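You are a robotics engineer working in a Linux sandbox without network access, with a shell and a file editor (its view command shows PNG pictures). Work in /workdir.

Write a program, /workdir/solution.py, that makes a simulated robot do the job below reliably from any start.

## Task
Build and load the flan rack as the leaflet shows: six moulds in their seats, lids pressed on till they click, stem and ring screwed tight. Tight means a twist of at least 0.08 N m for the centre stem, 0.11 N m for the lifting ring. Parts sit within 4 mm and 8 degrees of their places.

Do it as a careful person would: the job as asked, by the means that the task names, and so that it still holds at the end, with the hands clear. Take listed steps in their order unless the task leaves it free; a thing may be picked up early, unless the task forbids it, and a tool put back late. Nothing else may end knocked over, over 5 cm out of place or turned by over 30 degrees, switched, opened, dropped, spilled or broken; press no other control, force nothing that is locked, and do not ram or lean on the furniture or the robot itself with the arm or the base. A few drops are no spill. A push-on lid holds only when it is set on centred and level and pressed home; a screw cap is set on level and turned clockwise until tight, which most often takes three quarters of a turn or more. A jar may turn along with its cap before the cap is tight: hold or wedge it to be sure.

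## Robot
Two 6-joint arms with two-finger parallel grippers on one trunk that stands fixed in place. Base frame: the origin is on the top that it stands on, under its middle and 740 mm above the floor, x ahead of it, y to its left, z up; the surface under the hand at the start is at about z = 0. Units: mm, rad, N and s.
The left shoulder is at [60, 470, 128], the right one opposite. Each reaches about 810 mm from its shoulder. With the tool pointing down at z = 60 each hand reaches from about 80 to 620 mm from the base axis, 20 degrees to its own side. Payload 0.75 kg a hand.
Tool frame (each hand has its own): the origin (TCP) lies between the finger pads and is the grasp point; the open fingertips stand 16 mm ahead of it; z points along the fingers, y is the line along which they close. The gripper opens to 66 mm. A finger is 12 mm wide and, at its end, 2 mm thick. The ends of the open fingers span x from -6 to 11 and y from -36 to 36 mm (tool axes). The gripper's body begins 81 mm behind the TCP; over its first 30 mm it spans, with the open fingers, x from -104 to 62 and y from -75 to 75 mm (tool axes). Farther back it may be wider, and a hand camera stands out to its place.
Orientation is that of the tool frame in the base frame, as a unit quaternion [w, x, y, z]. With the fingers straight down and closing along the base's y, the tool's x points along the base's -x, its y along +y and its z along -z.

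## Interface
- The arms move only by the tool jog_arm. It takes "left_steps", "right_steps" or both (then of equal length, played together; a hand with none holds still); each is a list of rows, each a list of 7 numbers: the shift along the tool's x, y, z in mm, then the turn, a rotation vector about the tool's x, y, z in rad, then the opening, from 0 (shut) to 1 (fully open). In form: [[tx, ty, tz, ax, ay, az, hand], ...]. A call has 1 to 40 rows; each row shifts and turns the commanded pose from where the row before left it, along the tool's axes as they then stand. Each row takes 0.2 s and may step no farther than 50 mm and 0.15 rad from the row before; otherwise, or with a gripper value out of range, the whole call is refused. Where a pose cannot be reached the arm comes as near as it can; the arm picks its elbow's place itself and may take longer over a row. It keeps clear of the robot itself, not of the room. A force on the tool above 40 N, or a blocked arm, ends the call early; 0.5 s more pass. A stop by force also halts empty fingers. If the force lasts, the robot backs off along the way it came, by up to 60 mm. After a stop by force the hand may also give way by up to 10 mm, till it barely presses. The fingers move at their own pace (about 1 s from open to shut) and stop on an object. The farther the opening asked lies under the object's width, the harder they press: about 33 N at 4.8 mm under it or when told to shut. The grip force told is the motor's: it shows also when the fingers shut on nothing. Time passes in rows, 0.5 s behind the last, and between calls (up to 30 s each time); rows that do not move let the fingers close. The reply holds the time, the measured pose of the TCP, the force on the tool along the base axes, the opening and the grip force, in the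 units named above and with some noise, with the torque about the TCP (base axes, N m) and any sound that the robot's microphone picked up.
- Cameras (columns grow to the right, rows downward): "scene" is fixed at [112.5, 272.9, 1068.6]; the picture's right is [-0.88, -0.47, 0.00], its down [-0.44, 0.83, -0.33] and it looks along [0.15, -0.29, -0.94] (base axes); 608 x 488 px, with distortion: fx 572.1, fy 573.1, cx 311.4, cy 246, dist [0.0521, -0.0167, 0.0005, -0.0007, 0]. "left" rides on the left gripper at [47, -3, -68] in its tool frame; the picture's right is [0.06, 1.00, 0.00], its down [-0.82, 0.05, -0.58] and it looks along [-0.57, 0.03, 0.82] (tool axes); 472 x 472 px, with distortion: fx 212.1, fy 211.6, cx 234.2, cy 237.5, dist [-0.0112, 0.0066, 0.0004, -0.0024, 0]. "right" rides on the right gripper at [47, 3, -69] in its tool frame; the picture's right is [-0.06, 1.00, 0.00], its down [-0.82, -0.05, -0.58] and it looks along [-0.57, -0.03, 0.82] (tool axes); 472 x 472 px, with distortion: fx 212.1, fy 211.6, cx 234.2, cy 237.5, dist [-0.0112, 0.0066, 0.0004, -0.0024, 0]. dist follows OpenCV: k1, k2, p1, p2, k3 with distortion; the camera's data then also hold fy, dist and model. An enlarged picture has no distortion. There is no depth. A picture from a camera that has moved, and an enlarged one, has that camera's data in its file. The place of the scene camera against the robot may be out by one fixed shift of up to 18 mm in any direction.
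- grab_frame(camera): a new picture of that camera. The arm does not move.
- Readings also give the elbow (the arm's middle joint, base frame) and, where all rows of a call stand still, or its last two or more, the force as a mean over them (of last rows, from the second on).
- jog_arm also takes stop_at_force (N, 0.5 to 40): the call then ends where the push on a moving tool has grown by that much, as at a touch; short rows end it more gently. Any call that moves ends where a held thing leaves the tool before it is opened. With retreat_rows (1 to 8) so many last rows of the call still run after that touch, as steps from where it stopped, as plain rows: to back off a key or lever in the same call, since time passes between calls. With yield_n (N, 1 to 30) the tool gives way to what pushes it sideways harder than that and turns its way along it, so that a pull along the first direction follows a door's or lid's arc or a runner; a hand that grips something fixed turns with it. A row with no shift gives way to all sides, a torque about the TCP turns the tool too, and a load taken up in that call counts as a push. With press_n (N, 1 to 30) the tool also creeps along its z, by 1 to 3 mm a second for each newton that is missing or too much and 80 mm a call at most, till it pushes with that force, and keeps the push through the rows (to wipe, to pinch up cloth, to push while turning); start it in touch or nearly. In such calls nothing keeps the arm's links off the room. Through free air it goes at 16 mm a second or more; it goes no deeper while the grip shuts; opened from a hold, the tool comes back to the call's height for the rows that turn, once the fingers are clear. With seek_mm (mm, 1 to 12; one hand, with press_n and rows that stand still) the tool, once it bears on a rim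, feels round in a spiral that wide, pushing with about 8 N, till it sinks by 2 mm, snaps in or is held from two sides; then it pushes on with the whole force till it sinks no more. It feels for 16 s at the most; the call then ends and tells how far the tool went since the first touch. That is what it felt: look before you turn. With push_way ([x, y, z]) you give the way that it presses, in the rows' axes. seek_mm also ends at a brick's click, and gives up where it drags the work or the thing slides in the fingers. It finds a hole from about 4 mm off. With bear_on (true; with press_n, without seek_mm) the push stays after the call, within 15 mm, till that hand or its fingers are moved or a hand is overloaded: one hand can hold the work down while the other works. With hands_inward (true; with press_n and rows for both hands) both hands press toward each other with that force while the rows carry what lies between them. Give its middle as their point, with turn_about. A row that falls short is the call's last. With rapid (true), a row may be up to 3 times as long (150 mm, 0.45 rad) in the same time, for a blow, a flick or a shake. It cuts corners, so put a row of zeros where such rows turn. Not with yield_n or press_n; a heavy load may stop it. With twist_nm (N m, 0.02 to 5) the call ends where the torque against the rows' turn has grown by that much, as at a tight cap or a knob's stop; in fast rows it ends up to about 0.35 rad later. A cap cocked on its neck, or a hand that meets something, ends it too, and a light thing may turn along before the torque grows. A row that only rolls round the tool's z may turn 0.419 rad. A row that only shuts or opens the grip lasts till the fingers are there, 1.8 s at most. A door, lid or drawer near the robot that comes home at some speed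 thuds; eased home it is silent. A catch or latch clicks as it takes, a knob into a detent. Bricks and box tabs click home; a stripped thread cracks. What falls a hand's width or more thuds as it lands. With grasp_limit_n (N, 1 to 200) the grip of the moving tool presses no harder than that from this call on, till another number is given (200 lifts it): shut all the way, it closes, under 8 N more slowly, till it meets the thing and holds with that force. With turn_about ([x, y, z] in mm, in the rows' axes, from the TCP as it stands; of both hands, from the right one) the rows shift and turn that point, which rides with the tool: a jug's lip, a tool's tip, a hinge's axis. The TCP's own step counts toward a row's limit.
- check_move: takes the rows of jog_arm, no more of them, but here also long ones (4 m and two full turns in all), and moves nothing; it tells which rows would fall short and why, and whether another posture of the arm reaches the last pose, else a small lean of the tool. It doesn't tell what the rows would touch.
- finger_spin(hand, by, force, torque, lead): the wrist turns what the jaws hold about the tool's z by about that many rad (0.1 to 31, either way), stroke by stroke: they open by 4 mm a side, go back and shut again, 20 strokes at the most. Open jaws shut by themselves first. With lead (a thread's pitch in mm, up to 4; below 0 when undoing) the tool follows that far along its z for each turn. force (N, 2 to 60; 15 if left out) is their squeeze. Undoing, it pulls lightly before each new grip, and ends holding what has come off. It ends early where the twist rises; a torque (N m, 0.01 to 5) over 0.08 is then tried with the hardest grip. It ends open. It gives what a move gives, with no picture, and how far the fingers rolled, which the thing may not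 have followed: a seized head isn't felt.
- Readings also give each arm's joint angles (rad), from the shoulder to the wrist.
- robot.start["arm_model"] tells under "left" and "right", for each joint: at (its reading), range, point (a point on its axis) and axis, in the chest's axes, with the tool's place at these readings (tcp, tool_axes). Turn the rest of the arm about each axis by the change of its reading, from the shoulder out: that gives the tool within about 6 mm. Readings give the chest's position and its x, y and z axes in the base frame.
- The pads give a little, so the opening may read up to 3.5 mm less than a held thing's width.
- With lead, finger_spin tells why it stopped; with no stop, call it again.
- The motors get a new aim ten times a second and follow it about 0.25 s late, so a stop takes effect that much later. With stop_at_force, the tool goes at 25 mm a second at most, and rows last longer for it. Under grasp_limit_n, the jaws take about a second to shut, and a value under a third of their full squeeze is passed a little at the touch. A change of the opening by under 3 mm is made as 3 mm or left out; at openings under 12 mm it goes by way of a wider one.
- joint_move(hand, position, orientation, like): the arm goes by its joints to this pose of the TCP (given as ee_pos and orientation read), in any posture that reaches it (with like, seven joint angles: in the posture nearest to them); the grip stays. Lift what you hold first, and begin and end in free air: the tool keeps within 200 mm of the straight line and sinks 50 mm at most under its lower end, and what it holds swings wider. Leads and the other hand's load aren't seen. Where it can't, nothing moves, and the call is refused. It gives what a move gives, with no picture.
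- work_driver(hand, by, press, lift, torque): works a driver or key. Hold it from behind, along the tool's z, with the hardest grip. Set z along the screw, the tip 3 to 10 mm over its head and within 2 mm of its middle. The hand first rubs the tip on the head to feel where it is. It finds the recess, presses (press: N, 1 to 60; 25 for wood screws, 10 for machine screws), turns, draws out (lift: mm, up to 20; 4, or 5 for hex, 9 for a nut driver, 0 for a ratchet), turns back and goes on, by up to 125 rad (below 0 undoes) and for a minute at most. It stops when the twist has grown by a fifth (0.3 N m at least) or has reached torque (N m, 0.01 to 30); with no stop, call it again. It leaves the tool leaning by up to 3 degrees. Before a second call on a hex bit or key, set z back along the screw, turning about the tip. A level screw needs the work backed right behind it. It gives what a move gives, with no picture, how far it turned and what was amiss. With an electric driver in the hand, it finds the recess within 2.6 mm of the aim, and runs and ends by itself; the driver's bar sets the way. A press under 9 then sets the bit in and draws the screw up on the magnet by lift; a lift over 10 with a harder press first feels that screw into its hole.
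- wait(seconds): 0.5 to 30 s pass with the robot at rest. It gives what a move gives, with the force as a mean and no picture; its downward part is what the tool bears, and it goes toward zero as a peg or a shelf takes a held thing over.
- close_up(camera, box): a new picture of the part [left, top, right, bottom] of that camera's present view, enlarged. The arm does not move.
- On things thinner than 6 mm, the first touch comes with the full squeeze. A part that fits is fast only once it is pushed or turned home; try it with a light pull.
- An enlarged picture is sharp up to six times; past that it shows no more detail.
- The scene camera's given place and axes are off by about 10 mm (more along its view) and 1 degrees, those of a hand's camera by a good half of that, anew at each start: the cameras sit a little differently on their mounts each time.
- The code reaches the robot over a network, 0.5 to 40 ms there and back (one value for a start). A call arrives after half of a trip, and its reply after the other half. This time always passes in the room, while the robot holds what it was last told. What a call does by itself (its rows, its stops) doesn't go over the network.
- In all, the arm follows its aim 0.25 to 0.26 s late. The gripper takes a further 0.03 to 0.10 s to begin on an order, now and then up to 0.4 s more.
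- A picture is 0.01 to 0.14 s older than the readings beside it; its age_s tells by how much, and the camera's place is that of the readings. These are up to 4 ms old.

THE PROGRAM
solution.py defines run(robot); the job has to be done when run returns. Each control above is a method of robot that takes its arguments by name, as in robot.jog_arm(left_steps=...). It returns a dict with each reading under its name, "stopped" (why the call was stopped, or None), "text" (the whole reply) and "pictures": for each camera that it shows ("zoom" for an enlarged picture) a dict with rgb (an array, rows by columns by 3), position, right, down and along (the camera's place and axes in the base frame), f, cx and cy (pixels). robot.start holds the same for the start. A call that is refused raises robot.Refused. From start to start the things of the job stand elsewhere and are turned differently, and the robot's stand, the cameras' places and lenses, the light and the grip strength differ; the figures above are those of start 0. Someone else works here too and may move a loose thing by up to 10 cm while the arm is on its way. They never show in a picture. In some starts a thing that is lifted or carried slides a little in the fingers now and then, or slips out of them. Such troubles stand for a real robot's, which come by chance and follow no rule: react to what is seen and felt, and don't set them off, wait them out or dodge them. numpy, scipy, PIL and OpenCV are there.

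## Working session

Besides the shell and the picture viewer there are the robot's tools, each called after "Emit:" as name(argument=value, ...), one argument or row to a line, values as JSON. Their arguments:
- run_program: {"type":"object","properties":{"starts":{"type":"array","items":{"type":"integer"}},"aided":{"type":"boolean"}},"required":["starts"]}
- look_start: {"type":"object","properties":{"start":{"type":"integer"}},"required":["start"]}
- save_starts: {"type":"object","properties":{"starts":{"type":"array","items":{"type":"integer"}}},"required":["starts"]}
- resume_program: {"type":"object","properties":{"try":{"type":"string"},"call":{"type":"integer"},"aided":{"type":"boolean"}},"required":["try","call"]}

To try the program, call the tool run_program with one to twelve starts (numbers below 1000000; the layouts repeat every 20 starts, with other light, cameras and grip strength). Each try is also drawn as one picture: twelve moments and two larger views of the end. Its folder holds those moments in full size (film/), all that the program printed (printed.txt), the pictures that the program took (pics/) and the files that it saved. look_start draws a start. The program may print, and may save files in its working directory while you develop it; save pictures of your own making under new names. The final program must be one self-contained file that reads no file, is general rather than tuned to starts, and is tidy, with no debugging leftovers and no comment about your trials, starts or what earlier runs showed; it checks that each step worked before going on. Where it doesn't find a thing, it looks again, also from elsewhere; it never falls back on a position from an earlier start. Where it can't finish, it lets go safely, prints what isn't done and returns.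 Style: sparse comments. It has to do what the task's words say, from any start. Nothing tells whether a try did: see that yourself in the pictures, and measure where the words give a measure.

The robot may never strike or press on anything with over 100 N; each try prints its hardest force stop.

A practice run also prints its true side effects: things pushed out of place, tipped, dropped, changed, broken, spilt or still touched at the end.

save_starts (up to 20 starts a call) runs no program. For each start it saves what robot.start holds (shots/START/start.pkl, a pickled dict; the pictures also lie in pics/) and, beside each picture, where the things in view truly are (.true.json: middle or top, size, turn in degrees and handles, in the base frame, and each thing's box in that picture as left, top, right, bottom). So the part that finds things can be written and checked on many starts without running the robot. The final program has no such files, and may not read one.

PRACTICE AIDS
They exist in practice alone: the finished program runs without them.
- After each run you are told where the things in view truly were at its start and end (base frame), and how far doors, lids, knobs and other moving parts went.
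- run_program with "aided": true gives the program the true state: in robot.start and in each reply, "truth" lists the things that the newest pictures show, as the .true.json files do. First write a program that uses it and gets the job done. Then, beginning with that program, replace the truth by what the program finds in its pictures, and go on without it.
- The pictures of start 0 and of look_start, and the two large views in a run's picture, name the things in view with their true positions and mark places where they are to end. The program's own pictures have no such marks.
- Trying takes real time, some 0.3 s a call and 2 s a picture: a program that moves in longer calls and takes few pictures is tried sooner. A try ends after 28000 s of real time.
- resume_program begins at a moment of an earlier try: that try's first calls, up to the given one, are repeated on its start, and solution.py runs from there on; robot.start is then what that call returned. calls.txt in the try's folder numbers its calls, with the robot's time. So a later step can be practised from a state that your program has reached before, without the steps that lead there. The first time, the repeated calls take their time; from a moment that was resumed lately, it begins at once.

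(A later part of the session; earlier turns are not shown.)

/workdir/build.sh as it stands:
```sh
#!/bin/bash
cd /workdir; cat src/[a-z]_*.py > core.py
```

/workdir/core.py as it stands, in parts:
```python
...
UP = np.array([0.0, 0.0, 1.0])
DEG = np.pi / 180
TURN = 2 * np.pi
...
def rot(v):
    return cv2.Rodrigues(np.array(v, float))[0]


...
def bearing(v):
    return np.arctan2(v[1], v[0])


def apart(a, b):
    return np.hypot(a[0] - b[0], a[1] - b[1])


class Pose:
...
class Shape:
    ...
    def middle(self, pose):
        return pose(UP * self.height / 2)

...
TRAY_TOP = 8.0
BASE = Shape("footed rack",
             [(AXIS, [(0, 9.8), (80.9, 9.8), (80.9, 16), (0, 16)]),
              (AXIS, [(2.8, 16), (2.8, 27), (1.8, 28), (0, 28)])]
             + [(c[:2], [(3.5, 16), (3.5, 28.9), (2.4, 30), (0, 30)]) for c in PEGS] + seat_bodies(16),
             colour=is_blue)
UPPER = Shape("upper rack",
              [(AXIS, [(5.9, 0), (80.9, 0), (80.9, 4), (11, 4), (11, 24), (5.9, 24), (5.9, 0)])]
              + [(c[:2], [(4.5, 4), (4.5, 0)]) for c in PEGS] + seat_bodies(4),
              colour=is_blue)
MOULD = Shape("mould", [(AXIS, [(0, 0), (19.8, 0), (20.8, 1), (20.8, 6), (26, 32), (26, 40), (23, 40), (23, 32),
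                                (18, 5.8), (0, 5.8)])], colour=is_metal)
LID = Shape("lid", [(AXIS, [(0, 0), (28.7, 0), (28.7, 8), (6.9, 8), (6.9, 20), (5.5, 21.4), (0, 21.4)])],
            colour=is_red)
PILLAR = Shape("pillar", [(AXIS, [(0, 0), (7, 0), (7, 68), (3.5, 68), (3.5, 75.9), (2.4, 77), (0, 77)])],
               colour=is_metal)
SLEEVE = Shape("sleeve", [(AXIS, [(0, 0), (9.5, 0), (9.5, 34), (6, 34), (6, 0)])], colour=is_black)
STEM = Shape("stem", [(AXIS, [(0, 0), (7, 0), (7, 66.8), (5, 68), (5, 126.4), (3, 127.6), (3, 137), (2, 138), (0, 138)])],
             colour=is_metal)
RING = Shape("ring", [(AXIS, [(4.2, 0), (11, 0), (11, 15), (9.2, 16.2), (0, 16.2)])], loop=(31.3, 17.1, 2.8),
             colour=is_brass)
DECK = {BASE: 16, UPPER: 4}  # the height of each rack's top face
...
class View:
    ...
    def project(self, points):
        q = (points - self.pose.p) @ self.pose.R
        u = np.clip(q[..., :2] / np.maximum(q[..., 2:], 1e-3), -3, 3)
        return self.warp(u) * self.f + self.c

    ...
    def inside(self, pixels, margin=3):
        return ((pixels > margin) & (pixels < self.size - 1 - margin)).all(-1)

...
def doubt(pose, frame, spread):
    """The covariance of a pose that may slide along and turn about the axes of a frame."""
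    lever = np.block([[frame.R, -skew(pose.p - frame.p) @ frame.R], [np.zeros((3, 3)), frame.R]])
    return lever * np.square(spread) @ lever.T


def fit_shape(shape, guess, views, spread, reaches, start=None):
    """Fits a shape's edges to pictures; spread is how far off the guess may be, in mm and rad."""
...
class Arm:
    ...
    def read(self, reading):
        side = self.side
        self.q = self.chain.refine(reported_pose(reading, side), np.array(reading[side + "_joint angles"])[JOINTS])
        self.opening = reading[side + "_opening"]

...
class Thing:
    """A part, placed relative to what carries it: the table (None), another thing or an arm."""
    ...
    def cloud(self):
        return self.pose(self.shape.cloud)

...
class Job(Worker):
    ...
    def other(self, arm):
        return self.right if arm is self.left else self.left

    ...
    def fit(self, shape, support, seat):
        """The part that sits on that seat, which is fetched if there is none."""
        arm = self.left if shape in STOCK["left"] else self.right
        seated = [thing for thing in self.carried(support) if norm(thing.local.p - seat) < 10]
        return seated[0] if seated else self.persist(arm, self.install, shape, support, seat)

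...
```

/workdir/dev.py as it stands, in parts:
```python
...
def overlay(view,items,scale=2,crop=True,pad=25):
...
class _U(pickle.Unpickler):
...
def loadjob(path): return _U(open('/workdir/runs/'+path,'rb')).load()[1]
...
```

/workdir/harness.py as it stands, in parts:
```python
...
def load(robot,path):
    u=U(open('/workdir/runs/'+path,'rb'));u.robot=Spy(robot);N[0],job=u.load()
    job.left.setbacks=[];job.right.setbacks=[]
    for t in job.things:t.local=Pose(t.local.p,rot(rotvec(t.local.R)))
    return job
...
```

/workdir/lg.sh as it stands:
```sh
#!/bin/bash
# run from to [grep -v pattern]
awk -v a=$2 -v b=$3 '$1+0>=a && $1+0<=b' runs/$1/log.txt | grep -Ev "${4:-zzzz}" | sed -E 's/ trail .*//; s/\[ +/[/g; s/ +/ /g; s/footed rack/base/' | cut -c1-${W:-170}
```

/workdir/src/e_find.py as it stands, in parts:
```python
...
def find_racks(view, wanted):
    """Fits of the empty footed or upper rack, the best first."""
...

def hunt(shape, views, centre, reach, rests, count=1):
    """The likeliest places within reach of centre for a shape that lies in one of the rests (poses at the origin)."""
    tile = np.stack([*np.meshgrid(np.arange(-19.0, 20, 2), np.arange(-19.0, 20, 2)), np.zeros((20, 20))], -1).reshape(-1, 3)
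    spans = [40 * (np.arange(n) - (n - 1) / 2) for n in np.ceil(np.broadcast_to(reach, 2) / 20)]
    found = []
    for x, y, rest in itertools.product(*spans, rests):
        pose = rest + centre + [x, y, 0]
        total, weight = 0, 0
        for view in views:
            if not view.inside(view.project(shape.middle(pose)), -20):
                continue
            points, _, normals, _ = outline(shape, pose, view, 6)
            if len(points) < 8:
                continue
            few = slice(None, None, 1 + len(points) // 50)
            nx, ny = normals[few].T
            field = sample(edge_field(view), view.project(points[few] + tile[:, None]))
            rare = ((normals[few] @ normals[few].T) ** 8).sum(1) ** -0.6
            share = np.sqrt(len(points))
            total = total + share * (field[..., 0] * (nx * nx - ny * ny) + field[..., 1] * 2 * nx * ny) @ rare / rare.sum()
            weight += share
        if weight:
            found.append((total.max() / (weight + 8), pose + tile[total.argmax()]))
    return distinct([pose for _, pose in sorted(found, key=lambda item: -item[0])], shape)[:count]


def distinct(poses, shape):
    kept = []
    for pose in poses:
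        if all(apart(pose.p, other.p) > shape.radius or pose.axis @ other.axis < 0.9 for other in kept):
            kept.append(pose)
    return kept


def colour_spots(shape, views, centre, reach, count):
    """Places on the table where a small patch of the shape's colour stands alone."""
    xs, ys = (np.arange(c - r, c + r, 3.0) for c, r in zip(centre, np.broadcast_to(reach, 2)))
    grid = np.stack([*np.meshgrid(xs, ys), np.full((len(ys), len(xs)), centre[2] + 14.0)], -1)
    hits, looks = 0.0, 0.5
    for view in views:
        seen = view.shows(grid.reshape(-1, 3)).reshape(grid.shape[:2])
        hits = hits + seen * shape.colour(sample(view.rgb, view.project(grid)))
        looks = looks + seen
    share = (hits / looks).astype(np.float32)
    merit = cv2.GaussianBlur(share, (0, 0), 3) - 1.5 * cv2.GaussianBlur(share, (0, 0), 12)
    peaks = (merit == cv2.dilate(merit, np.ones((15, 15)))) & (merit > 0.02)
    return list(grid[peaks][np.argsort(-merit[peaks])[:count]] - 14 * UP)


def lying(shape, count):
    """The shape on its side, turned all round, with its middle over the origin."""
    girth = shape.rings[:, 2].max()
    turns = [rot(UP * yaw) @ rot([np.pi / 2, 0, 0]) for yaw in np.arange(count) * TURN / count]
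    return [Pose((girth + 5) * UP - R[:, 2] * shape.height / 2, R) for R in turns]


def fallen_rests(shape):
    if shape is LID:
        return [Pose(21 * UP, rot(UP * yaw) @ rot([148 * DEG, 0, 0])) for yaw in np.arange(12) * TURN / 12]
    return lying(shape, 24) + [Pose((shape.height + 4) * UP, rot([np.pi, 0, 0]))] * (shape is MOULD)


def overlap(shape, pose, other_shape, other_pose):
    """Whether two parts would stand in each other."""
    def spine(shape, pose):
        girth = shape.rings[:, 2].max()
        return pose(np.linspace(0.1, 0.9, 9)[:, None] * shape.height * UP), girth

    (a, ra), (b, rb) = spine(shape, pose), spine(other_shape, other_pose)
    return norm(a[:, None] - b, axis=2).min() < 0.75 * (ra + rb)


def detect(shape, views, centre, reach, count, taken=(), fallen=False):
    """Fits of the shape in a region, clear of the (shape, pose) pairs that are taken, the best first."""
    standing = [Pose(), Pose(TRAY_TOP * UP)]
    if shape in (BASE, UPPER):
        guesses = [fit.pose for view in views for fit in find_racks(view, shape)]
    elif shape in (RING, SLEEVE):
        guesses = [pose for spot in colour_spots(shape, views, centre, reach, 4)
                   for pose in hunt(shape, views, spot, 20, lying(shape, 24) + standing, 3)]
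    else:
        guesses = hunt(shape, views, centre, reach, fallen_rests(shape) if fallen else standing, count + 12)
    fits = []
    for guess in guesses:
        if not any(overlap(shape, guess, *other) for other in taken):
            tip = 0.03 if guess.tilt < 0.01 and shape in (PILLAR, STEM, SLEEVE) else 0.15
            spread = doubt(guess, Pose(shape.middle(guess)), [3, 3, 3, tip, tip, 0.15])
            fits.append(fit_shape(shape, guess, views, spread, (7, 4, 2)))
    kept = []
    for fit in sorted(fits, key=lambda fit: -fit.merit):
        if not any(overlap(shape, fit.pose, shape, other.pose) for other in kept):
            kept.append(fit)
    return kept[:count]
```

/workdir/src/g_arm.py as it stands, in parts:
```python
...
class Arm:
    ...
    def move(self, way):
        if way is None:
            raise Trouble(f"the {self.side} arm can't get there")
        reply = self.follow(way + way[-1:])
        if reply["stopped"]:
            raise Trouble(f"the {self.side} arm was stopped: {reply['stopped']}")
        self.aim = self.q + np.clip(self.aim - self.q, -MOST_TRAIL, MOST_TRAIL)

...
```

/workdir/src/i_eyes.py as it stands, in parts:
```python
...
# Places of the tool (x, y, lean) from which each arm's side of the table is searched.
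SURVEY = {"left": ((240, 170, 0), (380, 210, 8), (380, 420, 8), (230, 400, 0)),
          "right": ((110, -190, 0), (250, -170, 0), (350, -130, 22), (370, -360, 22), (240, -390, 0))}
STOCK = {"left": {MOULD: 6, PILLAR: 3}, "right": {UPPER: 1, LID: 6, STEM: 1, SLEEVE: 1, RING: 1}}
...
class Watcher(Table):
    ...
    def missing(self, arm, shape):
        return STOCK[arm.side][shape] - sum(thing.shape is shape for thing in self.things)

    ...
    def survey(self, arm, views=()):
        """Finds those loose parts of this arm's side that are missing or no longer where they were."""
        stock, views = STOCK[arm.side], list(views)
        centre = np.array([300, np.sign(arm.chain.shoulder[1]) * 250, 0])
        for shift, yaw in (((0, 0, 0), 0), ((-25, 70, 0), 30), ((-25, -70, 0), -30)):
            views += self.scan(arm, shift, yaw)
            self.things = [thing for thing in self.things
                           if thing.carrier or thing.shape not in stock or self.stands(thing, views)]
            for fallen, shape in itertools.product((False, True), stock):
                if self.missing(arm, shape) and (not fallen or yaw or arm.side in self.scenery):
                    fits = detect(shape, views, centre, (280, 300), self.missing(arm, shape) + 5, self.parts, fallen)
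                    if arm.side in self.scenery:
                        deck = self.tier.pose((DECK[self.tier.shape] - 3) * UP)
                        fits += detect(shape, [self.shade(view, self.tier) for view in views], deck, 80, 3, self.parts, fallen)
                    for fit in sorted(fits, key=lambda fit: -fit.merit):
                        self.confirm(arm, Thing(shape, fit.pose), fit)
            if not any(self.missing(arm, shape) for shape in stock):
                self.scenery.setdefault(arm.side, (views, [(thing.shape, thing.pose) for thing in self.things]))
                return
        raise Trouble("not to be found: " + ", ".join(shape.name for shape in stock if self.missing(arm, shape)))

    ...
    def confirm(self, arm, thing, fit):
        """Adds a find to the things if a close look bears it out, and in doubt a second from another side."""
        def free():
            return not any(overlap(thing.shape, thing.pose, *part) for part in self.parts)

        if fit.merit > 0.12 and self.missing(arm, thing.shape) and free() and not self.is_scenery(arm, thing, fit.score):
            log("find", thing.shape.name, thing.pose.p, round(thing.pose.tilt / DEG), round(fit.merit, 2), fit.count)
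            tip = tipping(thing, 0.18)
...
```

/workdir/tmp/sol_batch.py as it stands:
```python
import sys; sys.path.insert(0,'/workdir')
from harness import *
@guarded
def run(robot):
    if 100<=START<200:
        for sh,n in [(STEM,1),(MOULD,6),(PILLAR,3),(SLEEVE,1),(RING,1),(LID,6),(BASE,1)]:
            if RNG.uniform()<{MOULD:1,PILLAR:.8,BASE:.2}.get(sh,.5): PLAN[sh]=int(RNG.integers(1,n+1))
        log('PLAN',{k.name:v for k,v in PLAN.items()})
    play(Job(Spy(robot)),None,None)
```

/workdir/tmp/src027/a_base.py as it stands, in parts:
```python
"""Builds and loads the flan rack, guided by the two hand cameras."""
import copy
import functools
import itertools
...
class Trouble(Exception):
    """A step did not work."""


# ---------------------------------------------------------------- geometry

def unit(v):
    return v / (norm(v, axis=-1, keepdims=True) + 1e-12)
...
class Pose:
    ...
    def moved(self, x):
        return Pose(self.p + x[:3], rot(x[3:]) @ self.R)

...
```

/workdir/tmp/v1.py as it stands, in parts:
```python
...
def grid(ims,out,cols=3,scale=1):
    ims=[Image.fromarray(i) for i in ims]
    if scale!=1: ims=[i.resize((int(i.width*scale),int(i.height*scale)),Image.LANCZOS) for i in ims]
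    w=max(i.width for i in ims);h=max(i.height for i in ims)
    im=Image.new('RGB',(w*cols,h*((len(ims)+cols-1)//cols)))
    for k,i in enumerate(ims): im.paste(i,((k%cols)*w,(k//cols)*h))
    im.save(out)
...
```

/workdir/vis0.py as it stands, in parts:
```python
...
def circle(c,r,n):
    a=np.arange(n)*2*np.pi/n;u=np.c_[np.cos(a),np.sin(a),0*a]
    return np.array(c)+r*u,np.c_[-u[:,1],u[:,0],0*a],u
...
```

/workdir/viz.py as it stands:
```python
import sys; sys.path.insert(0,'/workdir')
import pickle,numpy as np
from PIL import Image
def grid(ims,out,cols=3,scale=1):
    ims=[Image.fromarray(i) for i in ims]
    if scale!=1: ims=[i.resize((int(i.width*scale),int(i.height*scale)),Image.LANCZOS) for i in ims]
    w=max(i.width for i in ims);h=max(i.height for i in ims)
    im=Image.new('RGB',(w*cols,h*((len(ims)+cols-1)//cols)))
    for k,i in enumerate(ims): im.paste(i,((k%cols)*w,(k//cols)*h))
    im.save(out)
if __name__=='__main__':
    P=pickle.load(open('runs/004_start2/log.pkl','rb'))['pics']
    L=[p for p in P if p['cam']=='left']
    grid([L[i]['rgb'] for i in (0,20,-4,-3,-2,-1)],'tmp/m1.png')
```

```bash
cd /workdir; W=150 ./lg.sh 029_start9 238 400 'sink|lower|lift' | grep -v "travel.*215.0\]" | head -100
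```

```text
 250 stands mould [489.5 424.2 8.7] 0.62 488
 250 stands mould [492.1 336.0 8.1] 0.6 281
 250 stands mould [393.5 421.4 8.9] 0.49 587
 250 stands mould [311.2 436.2 9.4] 0.47 622
 250 stands pillar [489.2 248.5 7.8] 0.61 180
 250 stands pillar [399.0 246.7 8.0] 0.56 183
 250 stands pillar [308.8 244.8 7.9] 0.47 276
 250 find mould [365.1 367.1 7.6] 8 0.21 589
 251 travel left [354.3 375.3 191.9] t172.0 y-18 miss [-4.1 -0.6 -2.1] room 30 t=406
 252 refit mould WEAK 0.17/377 [364.4 353.9 12.0] t17.0 y-1 moved [-0.8 -13.2 4.4] [-10.9 0.9 -1.2]
 252 find mould [27.4 -25.8 6.6] 7 0.2 51
 253 travel left [118.6 -4.1 180.5] t146.0 y-163 miss [3.9 2.6 -4.9] room 30 t=412
 254 refit mould WEAK 0.15/444 [29.3 -34.3 8.7] t20.8 y0 moved [1.9 -8.5 2.2] [-21.3 4.6 0.8]
 254 find mould [189.2 -32.6 0.3] 4 0.15 228
 255 travel left [200.8 -29.6 184.7] t172.0 y-145 miss [3.0 1.8 -2.7] room 20 t=416
 256 refit mould 0.37/246 [189.8 -42.1 -4.3] t11.3 y-1 moved [0.6 -9.5 -4.6] [-8.4 4.7 -0.7]
 257 travel left [205.2 -30.5 194.0] t172.0 y-133 miss [1.7 0.6 -9.0] room 23 t=418
 258 refit mould 0.40/207 [196.4 -36.9 -10.8] t5.5 y-2 moved [6.7 5.1 -6.5] [8.7 -13.7 -0.6]
 258 survey left 
 259 travel left [192.5 -37.7 78.3] t161.6 y5 miss [1.4 -0.7 1.0] room 8 t=429
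 260 refit mould WEAK 0.05/240 [193.1 -41.3 -12.7] t3.9 y-2 moved [-3.4 -4.4 -1.9] [-1.4 1.5 -0.0]
 260 TROUBLE Trouble('the mould is not where it was')
 264 travel left [216.0 10.9 181.4] t172.0 y-72 miss [-1.3 -1.8 -10.1] room 24 t=440
 265 refit base 0.63/578 [216.1 -0.1 1.3] t0.1 y60 moved [-0.1 -0.1 0.8] [-0.1 -0.0 0.0]
 278 stands mould [489.5 424.2 8.7] 0.62 485
 278 stands mould [492.1 336.0 8.1] 0.6 281
 278 stands mould [393.5 421.4 8.9] 0.48 603
 278 stands mould [311.2 436.2 9.4] 0.48 621
 278 stands pillar [489.2 248.5 7.8] 0.63 181
 278 stands pillar [399.0 246.7 8.0] 0.57 183
 278 stands pillar [308.8 244.8 7.9] 0.47 275
 278 find mould [367.3 367.6 5.3] 4 0.23 562
 279 travel left [359.2 374.9 189.7] t172.0 y-18 miss [-4.3 0.8 -1.9] room 30 t=456
 280 refit mould WEAK 0.15/432 [360.3 360.9 9.0] t7.2 y-0 moved [-7.0 -6.7 3.7] [-3.1 2.1 0.2]
 280 find mould [24.4 -34.6 -0.2] 14 0.2 42
 281 travel left [85.9 52.9 184.0] t146.0 y-124 miss [2.9 5.8 -5.3] room 29 t=461
 282 refit mould WEAK 0.11/441 [31.8 -39.9 1.4] t20.1 y-0 moved [7.4 -5.3 1.7] [-6.5 0.5 -0.6]
 282 find mould [194.9 -37.6 1.7] 5 0.17 234
 283 travel left [200.0 -26.9 186.0] t172.0 y-105 miss [-2.5 2.2 -3.4] room 22 t=465
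 284 refit mould WEAK 0.31/243 [200.4 -35.9 -1.8] t8.1 y-0 moved [5.4 1.6 -3.5] [6.5 -5.7 0.8]
 285 travel left [207.0 -31.2 182.4] t172.0 y-132 miss [-1.8 1.3 -3.4] room 22 t=467
 286 refit mould WEAK 0.29/220 [199.1 -35.9 -4.2] t7.5 y0 moved [-1.2 0.0 -2.4] [-4.8 0.7 0.2]
 286 find mould [382.6 381.1 32.6] 86 0.21 520
 287 travel left [362.7 373.4 184.3] t172.0 y-18 miss [0.1 -2.2 -1.8] room 30 t=499
 288 refit mould WEAK 0.14/445 [379.2 381.1 23.6] t64.8 y-47 moved [-3.4 -0.0 -9.0] [-10.5 19.1 8.7]
 288 find mould [193.8 -23.9 46.4] 177 0.16 220
 289 travel left [181.8 29.6 181.6] t156.0 y-75 miss [2.2 5.1 -4.4] room 30 t=503
 290 refit mould WEAK 0.07/307 [190.2 -19.8 45.9] t169.1 y-76 moved [-3.5 4.1 -0.4] [-6.5 4.5 -0.7]
 290 find mould [193.7 -20.3 58.2] 179 0.15 138
 291 travel left [184.8 25.9 180.9] t156.0 y-75 miss [0.7 3.5 -4.6] room 27 t=505
 292 refit mould WEAK 0.07/357 [189.4 -16.1 56.6] t171.6 y-101 moved [-4.3 4.2 -1.6] [-5.5 7.5 -1.0]
 304 stands mould [489.5 424.2 8.7] 0.59 753
 304 stands mould [492.1 336.0 8.1] 0.58 670
 304 stands mould [393.5 421.4 8.9] 0.49 934
 304 stands mould [311.2 436.2 9.4] 0.46 1184
 304 stands pillar [489.2 248.5 7.8] 0.64 215
 304 stands pillar [399.0 246.7 8.0] 0.57 294
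 304 stands pillar [308.8 244.8 7.9] 0.52 549
 304 find mould [364.1 367.9 7.8] 2 0.2 1088
 305 travel left [355.7 374.6 192.3] t172.0 y-19 miss [-3.3 3.7 -3.2] room 30 t=524
 306 refit mould WEAK 0.15/435 [361.5 361.8 9.4] t6.5 y0 moved [-2.6 -6.1 1.6] [-4.7 2.0 0.1]
 306 find mould [24.4 -34.6 -0.2] 14 0.2 42
 307 travel left [85.9 52.9 184.0] t146.0 y-124 miss [2.0 4.6 -5.6] room 28 t=530
 308 refit mould WEAK 0.10/442 [32.5 -41.3 0.8] t16.7 y1 moved [8.1 -6.6 1.0] [-3.9 -3.8 0.7]
 308 find mould [194.9 -37.6 1.7] 5 0.17 234
 309 travel left [200.0 -26.9 186.0] t172.0 y-105 miss [-1.6 0.7 -3.4] room 23 t=533
 310 refit mould WEAK 0.31/242 [200.2 -36.2 -2.3] t7.9 y-0 moved [5.3 1.4 -4.0] [6.4 -5.5 0.8]
 311 travel left [206.9 -31.4 181.9] t172.0 y-132 miss [-1.5 1.0 -4.3] room 22 t=536
 312 refit mould WEAK 0.30/206 [199.6 -36.3 -4.3] t7.9 y0 moved [-0.6 -0.1 -2.0] [-4.8 0.1 -0.0]
 312 find mould [382.0 349.2 29.1] 80 0.49 947
 313 travel left [363.6 368.0 182.7] t172.0 y-19 miss [0.2 -1.5 -0.5] room 30 t=571
 314 refit mould 0.64/444 [381.9 348.5 30.4] t80.5 y-135 moved [-0.1 -0.7 1.3] [-0.1 -0.2 0.2]
 314 survey left 
 315 travel left [352.9 377.1 88.4] t149.5 y135 miss [-0.9 -2.1 2.4] room 16 t=578
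 316 refit mould 0.59/409 [381.6 347.3 30.0] t80.3 y-135 moved [-0.3 -1.2 -0.5] [0.0 0.4 -0.5]
 318 refit mould 0.59/402 [381.8 347.5 29.6] t80.2 y-135 moved [0.1 0.1 -0.4] [0.0 0.0 0.0]
 324 held mould 0.58/242 pad [1.7 0.0 9.5] axis [-44.6 -1.0] moved [-1.2 0.6 -0.1] [-0.2 1.2 1.1] open 50.1
 325 travel left [285.5 313.5 87.7] t128.9 y-1 miss [-0.2 3.9 -0.9] room 30 t=598
 335 travel left [294.2 313.3 98.8] t167.1 y64 miss [-2.5 0.4 -1.5] room 27 t=616
 336 refit mould 0.57/435 [296.7 316.4 9.6] t0.3 y90 moved [1.6 3.6 0.1] [0.7 1.1 0.0]
 338 refit mould 0.60/432 [297.0 316.5 9.3] t0.3 y90 moved [0.2 0.1 -0.2] [-0.0 -0.0 0.0]
 343 held mould 0.55/418 pad [3.4 0.0 10.1] axis [-12.9 0.1] moved [0.2 -0.0 -0.1] [0.1 0.0 -0.1] open 51.3
 343 yaw 0.0 1.7866763371463894
 344 travel left [193.4 -40.1 99.9] t167.0 y46 miss [-1.9 -1.0 -1.5] room 16 t=636
 345 held mould 0.61/419 pad [3.4 0.0 10.0] axis [-12.9 0.1] moved [0.0 0.0 -0.1] [-0.0 -0.0 -0.0] open 51.3
 346 refit base 0.51/333 [214.8 0.2 1.2] t0.0 y60 moved [-1.3 0.3 0.7] [-0.0 -0.0 0.0]
 348 held mould 0.62/420 pad [3.4 0.0 10.0] axis [-12.9 0.1] moved [-0.0 -0.0 0.0] [-0.0 -0.0 -0.1] open 51.3
 349 refit base 0.47/344 [214.6 -0.1 1.2] t0.0 y60 moved [-0.2 -0.3 0.7] [-0.0 0.0 -0.0]
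 351 offset 1 [0.7 -0.7 8.9] [0.0 0.0 0.0]
 357 refit base 0.44/517 [215.0 0.4 1.1] t0.1 y60 moved [0.4 0.5 0.6] [-0.0 -0.1 0.0]
 357 refit mould 0.64/429 [191.6 -39.4 17.8] t0.2 y60 moved [0.1 0.9 -0.3] [-0.0 -0.2 -0.0]
 357 seated mould [0.8 0.3 -0.3] 0.23908481620491584
 357 refit mould 0.63/429 [191.4 -39.4 17.9] t0.1 y60 moved [-0.0 0.9 -0.2] [-0.0 -0.1 -0.0]
 358 travel left [491.8 336.2 97.4] t167.1 y102 miss [1.1 -2.8 2.3] room 30 t=656
 359 refit mould 0.58/432 [491.1 334.6 8.1] t0.4 y0 moved [-1.0 -1.4 -0.0] [0.4 0.6 -0.0]
 361 refit mould 0.56/433 [491.3 334.4 8.0] t0.4 y0 moved [0.1 -0.1 -0.1] [-0.0 -0.0 -0.0]
 365 held mould 0.59/409 pad [3.3 0.0 10.2] axis [-12.6 0.1] moved [-0.1 -0.1 0.2] [0.1 -0.1 -0.1] open 49.8
 365 yaw 29.999999999999996 5.4759756604063625
 367 travel left [261.1 0.1 99.7] t167.3 y-164 miss [2.2 1.0 0.5] room 17 t=679
 368 held mould 0.61/409 pad [3.3 0.0 10.1] axis [-12.5 0.1] moved [-0.0 -0.0 -0.0] [0.0 -0.1 -0.0] open 49.8
```

```bash
cd /workdir; tail -12 runs/029_start9/log.txt | cut -c1-150; python3 - <<'E'
def sub(f,a,b):
    s=open('src/'+f).read();assert s.count(a)==1,(f,a,s.count(a));open('src/'+f,'w').write(s.replace(a,b))
s=open('src/e_find.py').read()
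a=s.index('def lying(');b=s.index('def overlap(')
s=s[:a]+'''def lying(shape):
    """The ways in which the shape may lie when it has fallen over, with its middle over the origin."""
    tilt = {MOULD: 80, LID: 148, RING: 96}.get(shape, 90) * DEG
    turns = [rot(UP * yaw) @ rot([tilt, 0, 0]) for yaw in np.arange(24) * TURN / 24]
    return [Pose([*(-R[:2, 2] * shape.height / 2), 5 - (shape.cloud @ R[2]).min()], R) for R in turns]


'''+s[b:]
open('src/e_find.py','w').write(s)
sub('e_find.py','''    standing = [Pose(), Pose(TRAY_TOP * UP)]
    if shape in (BASE, UPPER):
        guesses = [fit.pose for view in views for fit in find_racks(view, shape)]''','''    standing = [Pose(), Pose(TRAY_TOP * UP)]
    if shape in DECK:
        guesses = [fit.pose for view in views for fit in find_racks(view, shape)]''')
sub('e_find.py','lying(shape, 24) + standing, 3)]','lying(shape) + standing, 3)]')
sub('e_find.py','''        guesses = hunt(shape, views, centre, reach, fallen_rests(shape) if fallen else standing, count + 12)
''','''        guesses = [pose for rests in ([standing, lying(shape)] if fallen else [standing])
                   for pose in hunt(shape, views, centre, reach, rests, count + 12)]
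''')
sub('i_eyes.py','''            for fallen, shape in itertools.product((False, True), stock):
                if self.missing(arm, shape) and (not fallen or yaw or arm.side in self.scenery):
''','''            fallen = yaw < 0 or arm.side in self.scenery
            for shape in stock:
                if self.missing(arm, shape):
''')
sub('i_eyes.py','''        def free():
            return not any(overlap(thing.shape, thing.pose, *part) for part in self.parts)
''','''        def free():
            floor = DECK[BASE] if apart(thing.pose.p, self.base.pose.p) < BASE.radius else 0
            return (thing.shape is UPPER or thing.cloud[:, 2].min() > floor - 9) and not any(
                overlap(thing.shape, thing.pose, *part) for part in self.parts)
''')
E
./build.sh; cat > tmp/rescan.py <<'E'
from dev import *
import dev,sys,time,re
for d in sys.argv[1:]:
    for f in sorted(glob.glob(f'runs/{d}/sv_*.pkl'),key=lambda f:int(re.findall(r'sv_(\d+)',f)[0]))[:3]:
        n=int(re.findall(r'sv_(\d+)',f)[0]);j=loadjob(f[5:])
        sc=sorted(int(re.findall(r'scan_(\d+)',g)[0]) for g in glob.glob(f'runs/{d}/scan_*'));m=[k for k in sc if k>n][0]
        V=dev._U(open(f'runs/{d}/scan_{m}.pkl','rb')).load()[1]
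        arm=j.left if V[0].pose.p[1]>0 else j.right
        for sh in STOCK[arm.side]:
            if j.missing(arm,sh):
                t=time.time();F=detect(sh,V,np.array([300,np.sign(arm.chain.shoulder[1])*250,0]),(280,300),6,j.parts,True)
                print(d,n,sh.name,f'{time.time()-t:.0f}s',*[f'{f.pose.p.round()} t{f.pose.tilt/DEG:.0f} {f.merit:.2f};' for f in F[:3]])
E
python3 -m tmp.rescan 029_start9 027_start111 027_start117 027_start116
```

```text
 379 refit footed rack  0.46/426 [215.6  -0.3   0.6] t0.1 y60 moved [-0.1 -0.7  0.1] [0.0 0.1 0.0]
 379 refit mould  0.65/413 [263.4  -1.1  17.2] t0.4 y90 moved [ 0.8 -0.7 -0.5] [-0.1  0.3 -0.0]
 379 seated mould [-0.3 -1.0 -0.5] 0.3643091565991924
 379 refit mould  0.64/413 [263.6  -1.0  17.3] t0.1 y90 moved [ 1.0 -0.6 -0.3] [-0.0  0.1 -0.0]
 380 CHECKPOINT moulds t=691
 381 travel left [215.4  10.6 180.1] t172.0 y-72 miss [ 3.8 -0.5 -8.1] room 19 t=697
 382 refit footed rack  0.45/350 [216.1   0.1   0.9] t0.0 y60 moved [0.5 0.4 0.4] [-0.0  0.0  0.0]
 382 refit footed rack  0.45/352 [216.1   0.1   0.9] t0.0 y60 moved [0.0 0.0 0.4] [-0.0  0.0 -0.0]
 382 stands mould [264.1  -0.6  17.9] 0.53 291
 382 stands mould [192.3  41.1  17.9] 0.65 280
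 382 stands mould [192.6 -39.7  17.9] 0.58 260
 382 AUDIT True
029_start9 238 mould 22s [382. 349.  29.] t80 0.47; [515. 378.  10.] t3 0.20; [508. 275.  -1.] t4 0.12;
029_start9 266 mould 21s [382. 349.  30.] t81 0.48; [504. 271.  -3.] t8 0.14; [195. -32.   1.] t5 0.10;
027_start111 198 mould 19s [545. 204.   7.] t1 0.35; [495. 420.   8.] t7 0.15; [187.  51.  -1.] t9 0.11;
027_start111 242 mould 19s [550. 204.   0.] t2 0.36; [542. 332.  26.] t77 0.17; [259. -29.  25.] t76 0.11;
027_start111 286 mould 19s [545. 204.   7.] t0 0.35; [543. 332.  25.] t76 0.17; [260. -27.  26.] t76 0.10;
027_start117 207 mould 20s [561. 239.   7.] t7 0.40; [184. 381.  10.] t4 0.20; [511. 537.   8.] t6 0.13;
027_start117 261 mould 19s [572. 233.  -1.] t2 0.42; [183. 383.   9.] t4 0.19; [259. -27.  24.] t75 0.12;
027_start117 309 mould 20s [560. 239.   7.] t8 0.42; [179. 381.  -1.] t3 0.19; [511. 536.  10.] t15 0.15;
027_start116 272 mould 19s [276.  99.   9.] t4 0.17; [190. 372.  27.] t82 0.13; [325. 245.   2.] t5 0.11;
```

```bash
cd /workdir; W=130 ./lg.sh 027_start117 200 262 'sink|lower|lift|stands|215.0\]' | head -30; cat > tmp/rs2.py <<'E'
from dev import *
import dev
ims=[]
for d,m,p in (('027_start117',None,(186,384,25)),('027_start111',None,(112,238,25)),('027_start116',None,(190,372,27))):
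    sc=sorted(glob.glob(f'runs/{d}/scan_*'))[0];V=dev._U(open(sc,'rb')).load()[1]
    S=[v for v in V if v.inside(v.project(np.array(p,float)),-30)]
    print(d,sc,len(S))
    for v in S[:3]:
        im=v.rgb.copy();cv2.circle(im,tuple(int(x) for x in v.project(np.array(p,float))),8,(255,0,255),2);ims.append(cv2.resize(im,(360,360)))
grid(ims,'tmp/m1.png',4)
E
python3 -m tmp.rs2
```

```text
 200 held mould 0.64/409 pad [3.3 0.2 9.8] axis [-12.7 0.2] moved [0.6 0.1 0.3] [0.2 -0.1 -0.2] open 49.6
 200 yaw 255.0 0.22736079204943876
 201 INJECT [183.3, 339.3, 93.2] row 3 19
 201 > jog_arm {} [183.3, 339.3, 93.2] [0.6, -0.9, -1.5] [0.06, 0.07, 0.04] 0.0 
 201 TROUBLE Trouble('the left arm was stopped: INJECTED: the held thing left the tool')
 205 travel left [196.4 44.6 181.0] t164.0 y-72 miss [0.9 2.2 0.4] room 30 t=354
 206 refit base 0.69/797 [213.7 1.9 1.3] t0.0 y60 moved [0.7 -0.0 0.8] [-0.0 -0.0 -0.7]
 219 find mould [184.3 380.5 10.0] 4 0.2 374
 220 travel left [169.2 387.6 185.8] t172.0 y-36 miss [1.0 -2.1 6.8] room 30 t=370
 221 refit mould WEAK 0.14/442 [193.9 389.5 9.7] t23.4 y0 moved [9.6 8.9 -0.3] [15.6 -14.9 -0.6]
 221 find mould [194.9 36.3 34.5] 91 0.15 323
 222 travel left [177.9 70.0 190.0] t172.0 y-73 miss [1.1 2.5 1.7] room 30 t=399
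 223 refit mould WEAK 0.12/429 [194.5 36.2 33.4] t92.8 y-150 moved [-0.4 -0.1 -1.2] [-1.5 -1.0 1.8]
 223 find mould [194.9 41.9 48.1] 94 0.14 281
 224 travel left [176.5 69.3 188.3] t172.0 y-73 miss [1.6 1.0 3.1] room 30 t=401
 225 refit mould WEAK 0.12/441 [188.9 33.7 45.9] t85.7 y-139 moved [-6.0 -8.2 -2.2] [7.8 3.5 6.5]
 237 find mould [185.3 380.9 8.2] 4 0.18 749
 238 travel left [168.2 389.3 184.0] t172.0 y-36 miss [-0.1 -3.0 6.5] room 30 t=422
 239 refit mould WEAK 0.15/441 [189.2 396.0 10.6] t23.7 y-1 moved [3.9 15.0 2.5] [20.2 -9.1 0.1]
 239 find mould [196.4 37.1 32.4] 94 0.14 374
 240 travel left [180.2 71.1 186.8] t172.0 y-73 miss [2.9 2.9 3.6] room 30 t=455
 241 refit mould WEAK 0.11/427 [196.1 36.8 32.1] t93.3 y-152 moved [-0.3 -0.2 -0.3] [0.7 0.5 1.7]
 241 find mould [195.1 42.0 47.5] 94 0.13 314
 242 travel left [176.9 69.5 187.6] t172.0 y-73 miss [1.3 1.1 4.0] room 30 t=457
 243 refit mould WEAK 0.11/443 [188.7 33.9 47.4] t85.5 y-138 moved [-6.3 -8.1 -0.1] [7.8 4.6 7.0]
 255 find mould [566.8 32.3 7.5] 7 0.37 84
 255 TROUBLE Trouble("the left arm can't get there")
 259 travel left [204.4 22.3 186.4] t172.0 y-72 miss [4.1 1.1 3.1] room 26 t=483
 260 refit base 0.73/783 [213.7 1.4 1.0] t0.0 y60 moved [-0.0 -0.5 0.5] [-0.0 -0.0 0.0]
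027_start117 runs/027_start117/scan_219.pkl 3
027_start111 runs/027_start111/scan_210.pkl 0
027_start116 runs/027_start116/scan_284.pkl 3
```

View /workdir/tmp/m1.png

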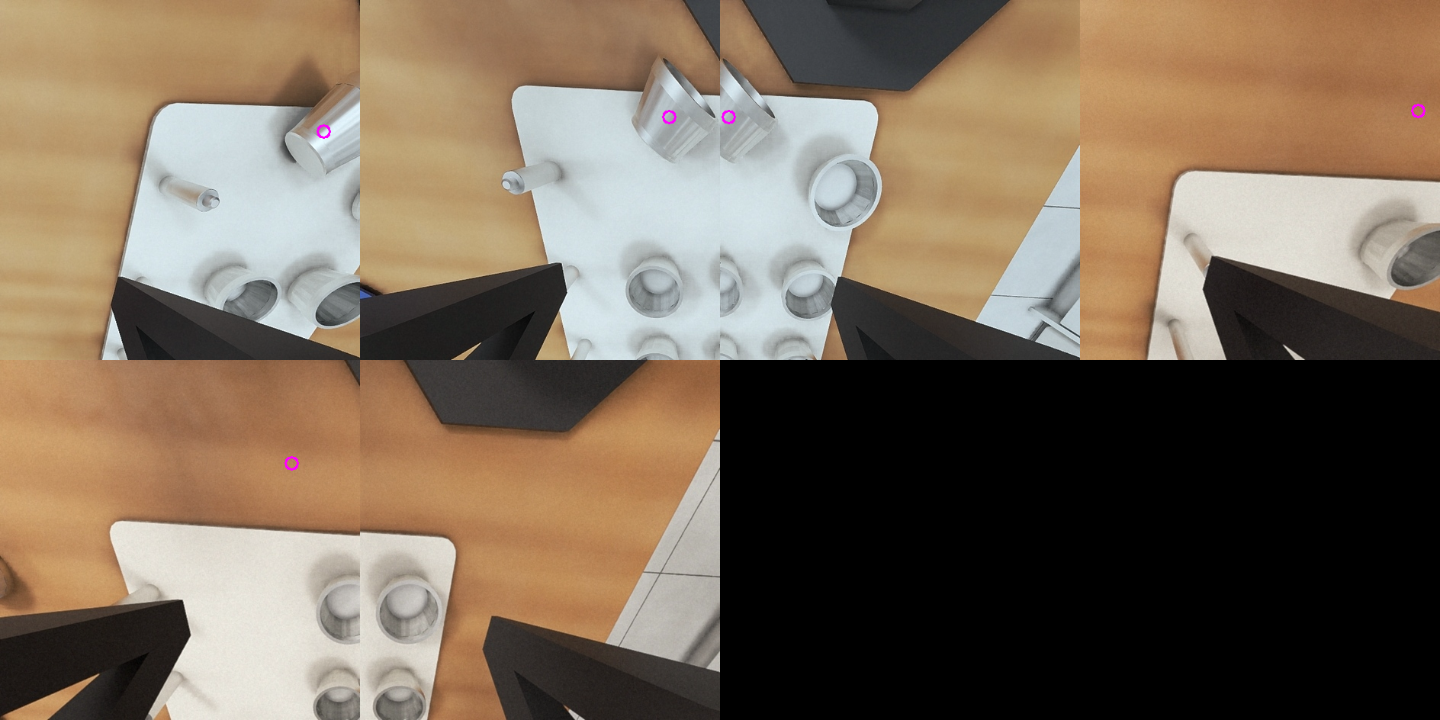

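```bash
cd /workdir; python3 - <<'E'
def sub(f,a,b,n=1):
    s=open('src/'+f).read();assert s.count(a)==n,(f,a,s.count(a));open('src/'+f,'w').write(s.replace(a,b))
sub('e_find.py','''    tilt = {MOULD: 80, LID: 148, RING: 96}.get(shape, 90) * DEG
    turns = [rot(UP * yaw) @ rot([tilt, 0, 0]) for yaw in np.arange(24) * TURN / 24]''','''    tilts = {MOULD: (80, 102), LID: (148,), RING: (96,)}.get(shape, (90,))
    turns = [rot(UP * yaw * DEG) @ rot([tilt * DEG, 0, 0]) for yaw in range(0, 360, 15) for tilt in tilts]''')
sub('a_base.py','''    """A step did not work."""
''','''    """A step did not work."""


class Unreachable(Trouble):
    """No way was found for a move, and nothing has moved."""
''')
sub('g_arm.py','''raise Trouble(f"the {self.side} arm can't get there")''','''raise Unreachable(f"the {self.side} arm can't get there")''',3)
sub('a_base.py','import copy\n','import contextlib\nimport copy\n')
sub('i_eyes.py','''                        self.confirm(arm, Thing(shape, fit.pose), fit)''','''                        with contextlib.suppress(Unreachable):
                            self.confirm(arm, Thing(shape, fit.pose), fit)''')
sub('i_eyes.py','''"left": ((240, 170, 0), (380, 210, 8),''','''"left": ((120, 220, 0), (240, 170, 0), (380, 210, 8),''')
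E
./build.sh; python3 -m tmp.rescan 027_start117 029_start9 | cut -c1-150; cp tmp/sol_batch.py solution.py
```

```text
027_start117 207 mould 41s [561. 239.   7.] t7 0.40; [184. 381.  10.] t4 0.20; [511. 537.   8.] t6 0.13;
027_start117 261 mould 40s [572. 233.  -1.] t2 0.42; [183. 383.   9.] t4 0.19; [190. -19.  41.] t106 0.14;
027_start117 309 mould 39s [560. 239.   7.] t8 0.42; [179. 381.  -1.] t3 0.19; [511. 536.  10.] t15 0.15;
029_start9 238 mould 42s [382. 349.  29.] t80 0.47; [515. 378.  10.] t3 0.20; [194. -20.  40.] t103 0.12;
029_start9 266 mould 42s [382. 349.  30.] t81 0.48; [504. 271.  -3.] t8 0.14; [193. -20.  40.] t104 0.11;
```

```bash
cd /workdir; cat > tmp/rs3.py <<'E'
from dev import *
import dev
d='027_start117';V=dev._U(open(f'runs/{d}/scan_219.pkl','rb')).load()[1]
G=hunt(MOULD,V,np.array([185,382,0.]),20,lying(MOULD),48)
F=[]
for i,g in enumerate(G):
    f=fit_shape(MOULD,g,V,doubt(g,Pose(MOULD.middle(g)),[3,3,3,.15,.15,.15]),(7,4,2));f2=fit_shape(MOULD,g,V,doubt(g,Pose(MOULD.middle(g)),[4,4,4,.2,.2,.2]),(16,8,4,2));F.append(f2)
    print(i,MOULD.middle(g).round(),round(g.tilt/DEG),round(bearing(g.axis)/DEG),round(f.merit,2),round(f2.merit,2),MOULD.middle(f2.pose).round(),round(f2.pose.tilt/DEG),round(bearing(f2.pose.axis)/DEG))
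b=max(F,key=lambda f:f.merit)
grid([cv2.resize(overlay(v,[(MOULD,b.pose)],crop=False),(470,470)) for v in V if v.inside(v.project(b.pose.p),-30)],'tmp/m1.png',3)
G=hunt(MOULD,V,np.array([300,250,0.]),(280,300),lying(MOULD),60);print([(i,MOULD.middle(g).round(),round(bearing(g.axis)/DEG)) for i,g in enumerate(G) if apart(MOULD.middle(g),(185,382))<30])
E
python3 -m tmp.rs3
```

```text
0 [188. 381.  29.] 80 -120 0.21 0.21 [187. 382.  26.] 80 -124
1 [182. 379.  29.] 80 45 0.23 0.23 [183. 380.  28.] 80 45
2 [188. 387.  35.] 102 -135 0.22 0.22 [186. 388.  28.] 101 -139
3 [188. 389.  29.] 80 135 0.49 0.49 [186. 386.  33.] 81 142
4 [182. 383.  29.] 80 -90 0.14 0.14 [185. 381.  29.] 81 -94
5 [182. 381.  35.] 102 60 0.17 0.17 [184. 382.  31.] 99 63
6 [186. 391.  35.] 102 -30 0.22 0.23 [186. 390.  35.] 93 -41
7 [186. 381.  29.] 80 -165 0.17 0.19 [186. 381.  27.] 83 -165
8 [186. 385.  29.] 80 -45 0.19 0.22 [186. 389.  23.] 87 -38
9 [188. 391.  35.] 102 -105 0.15 0.17 [189. 387.  45.] 101 -113
10 [188. 383.  29.] 80 105 0.13 0.13 [187. 386.  26.] 82 109
11 [182. 373.  29.] 80 75 0.16 0.16 [183. 374.  30.] 73 75
12 [188. 381.  35.] 102 120 0.18 0.22 [184. 385.  36.] 95 133
13 [184. 379.  29.] 80 15 0.15 0.14 [185. 379.  31.] 83 17
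14 [186. 399.  29.] 80 165 0.14 0.14 [187. 400.  27.] 82 166
15 [176. 373.  35.] 102 30 0.11 0.13 [174. 375.  34.] 104 41
16 [188. 377.  35.] 102 90 0.14 0.13 [187. 378.  33.] 104 87
17 [200. 395.  29.] 80 0 0.1 0.11 [199. 393.  24.] 69 0
18 [180. 375.  35.] 102 150 0.15 0.17 [182. 377.  43.] 93 147
19 [180. 369.  35.] 102 -75 0.1 0.13 [187. 371.  36.] 102 -70
20 [186. 397.  35.] 102 180 0.11 0.14 [191. 403.  33.] 101 -174
[(48, array([187., 385.,  29.]), 45), (49, array([187., 395.,  29.]), -105)]
```

View /workdir/tmp/m1.png

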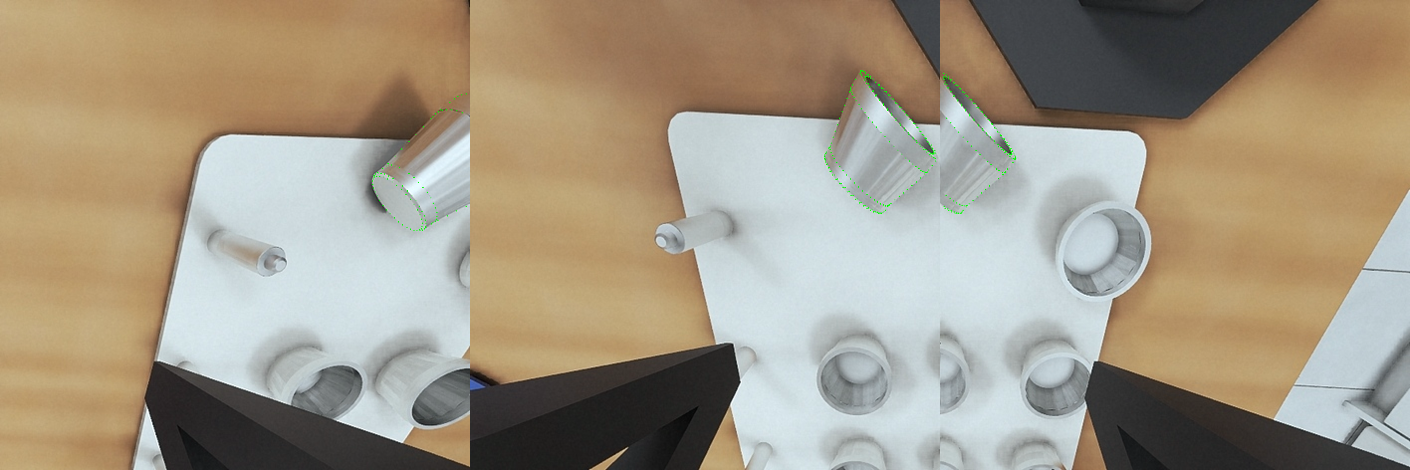

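```bash
cd /workdir; python3 - <<'E'
def sub(f,a,b,n=1):
    s=open('src/'+f).read();assert s.count(a)==n,(f,a,s.count(a));open('src/'+f,'w').write(s.replace(a,b))
s=open('src/e_find.py').read()
a=s.index('def lying(');b=s.index('def overlap(')
s=s[:a]+'''def lying(shape, step, floors):
    """The ways in which the shape may lie when it has fallen over, with its middle over the origin."""
    tilt = {MOULD: 80, LID: 148, RING: 96}.get(shape, 90) * DEG
    turns = [rot(UP * yaw * DEG) @ rot([tilt, 0, 0]) for yaw in range(0, 360, step)]
    return [Pose([*(-R[:2, 2] * shape.height / 2), z - (shape.cloud @ R[2]).min()], R) for R in turns for z in floors]


'''+s[b:]
a=s.index('    return distinct([pose');b=s.index('def colour_spots')
s=s[:a]+'''    kept = []
    for _, pose in sorted(found, key=lambda item: -item[0]):
        if len(kept) < count and not any(overlap(shape, pose, *part) for part in taken) and all(
                apart(pose.p, other.p) > shape.radius or pose.axis @ other.axis < 0.9 for other in kept):
            kept.append(pose)
    return kept


'''+s[b:]
a=s.index('    standing = [Pose()');b=s.index('    kept = []\n    for fit in')
s=s[:a]+'''    standing, guesses, spots = [Pose(), Pose(TRAY_TOP * UP)], [], []
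    if shape in DECK:
        guesses = [fit.pose for view in views for fit in find_racks(view, shape)]
    elif shape in (RING, SLEEVE):
        spots = colour_spots(shape, views, centre, reach, 4)
    else:
        guesses = hunt(shape, views, centre, reach, standing, count + 12, taken)
        if fallen:
            for pose in guesses[:6] + hunt(shape, views, centre, reach, lying(shape, 15, [5]), 30, taken):
                if len(spots) < 14 and all(apart(shape.middle(pose), spot) > 15 for spot in spots):
                    spots.append(np.r_[shape.middle(pose)[:2], centre[2]])
    for spot in spots:
        guesses += hunt(shape, views, spot, 20, lying(shape, 6, [0, TRAY_TOP]) + standing, 3, taken)
    fits = []
    for guess in guesses:
        tip = 0.03 if guess.tilt < 0.01 and shape in (PILLAR, STEM, SLEEVE) else 0.15
        spread = doubt(guess, Pose(shape.middle(guess)), [3, 3, 3, tip, tip, 0.15])
        fits.append(fit_shape(shape, guess, views, spread, (7, 4, 2)))
'''+s[b:]
open('src/e_find.py','w').write(s)
sub('e_find.py','def hunt(shape, views, centre, reach, rests, count=1):','def hunt(shape, views, centre, reach, rests, count, taken):')
sub('e_find.py','''    """The likeliest places within reach of centre for a shape that lies in one of the rests (poses at the origin)."""''','''    """The likeliest free places within reach of centre for a shape in one of the rests (poses at the origin)."""''')
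sub('e_find.py','count, taken=(), fallen=False):','count, taken, fallen):')
E
./build.sh; python3 -m tmp.rescan 027_start117 029_start9 027_start116 027_start112 027_start115 027_start4| cut -c1-150
```

```text
027_start117 207 mould 25s [202. 374.  29.] t81 0.49; [562. 238.   8.] t7 0.41; [560. 131.   7.] t6 0.35;
027_start117 261 mould 24s [201. 374.  29.] t81 0.49; [572. 233.  -1.] t2 0.42; [553. 129.   8.] t11 0.32;
027_start117 309 mould 23s [201. 374.  28.] t81 0.49; [560. 254.  28.] t84 0.43; [591. 117.  21.] t87 0.37;
029_start9 238 mould 25s [382. 349.  29.] t80 0.47; [515. 378.  10.] t3 0.20; [371. 456.  26.] t76 0.15;
029_start9 266 mould 25s [382. 349.  30.] t81 0.48; [516. 376.   8.] t11 0.18; [372. 456.  25.] t77 0.15;
027_start116 272 mould 22s [576. 104.   8.] t1 0.24; [276.  99.   9.] t4 0.17; [350. 453.  27.] t81 0.15;
027_start112 212 mould 24s [181. 271.   9.] t0 0.41; [549. 197.  23.] t87 0.41; [551. 102.   1.] t2 0.23;
027_start112 241 mould 23s [177. 267.   9.] t0 0.41; [551. 197.  24.] t88 0.39; [516.  72.  27.] t73 0.25;
027_start112 432 pillar 21s [230. 241.   9.] t0 0.48; [550. 161.   3.] t87 0.40; [530. 159.  16.] t91 0.38;
027_start115 196 mould 23s [275. 397.  11.] t0 0.47; [569. 201.   9.] t10 0.26; [459. 503.  23.] t79 0.23;
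027_start115 244 mould 24s [361. 373.  10.] t0 0.49; [576. 200.  10.] t10 0.36; [577.  94.  10.] t5 0.28;
027_start115 442 pillar 20s [370. 288.  10.] t0 0.48; [585. 182.   4.] t87 0.39; [562. 179.  16.] t91 0.39;
027_start4 408 pillar 21s [312. 312.  14.] t90 0.46; [545. 302.   5.] t88 0.42; [532. 199.  14.] t91 0.36;
027_start4 432 pillar 21s [313. 312.  14.] t90 0.47; [560. 233.  -0.] t0 0.37; [523. 236.  14.] t100 0.25;
027_start4 721 ring 2s [237.  61.  19.] t94 0.14; [210.  64.  12.] t95 0.09; [513. -55.  22.] t96 0.06;
```

```bash
cd /workdir; cat > tmp/rs4.py <<'E'
from dev import *
import dev
d='027_start4';ims=[]
for f in sorted(glob.glob(f'runs/{d}/scan_4*')):
    V=dev._U(open(f,'rb')).load()[1]
    G=hunt(PILLAR,V,np.array([285,297,0.]),20,lying(PILLAR,6,[0,8]),4,[])
    F=[fit_shape(PILLAR,g,V,doubt(g,Pose(PILLAR.middle(g)),[3,3,3,.15,.15,.15]),(7,4,2)) for g in G]
    print([(PILLAR.middle(f.pose).round(),round(bearing(f.pose.axis)/DEG),round(f.merit,2)) for f in F])
    b=max(F,key=lambda f:f.merit)
    ims+=[cv2.resize(overlay(v,[(PILLAR,b.pose)]),(300,300)) for v in V if v.inside(v.project(PILLAR.middle(b.pose)),10)][:2]
grid(ims,'tmp/m1.png',4)
E
python3 -m tmp.rs4
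```

```text
[(array([276., 297.,  15.]), -156, np.float64(0.46)), (array([284., 300.,  15.]), 24, np.float64(0.36)), (array([278., 297.,  15.]), 23, np.float64(0.35)), (array([276., 297.,  15.]), 18, np.float64(0.28))]
[(array([277., 297.,  15.]), -157, np.float64(0.47)), (array([285., 301.,   7.]), 27, np.float64(0.27)), (array([285., 301.,  15.]), 23, np.float64(0.37)), (array([277., 297.,  14.]), 23, np.float64(0.36))]
```

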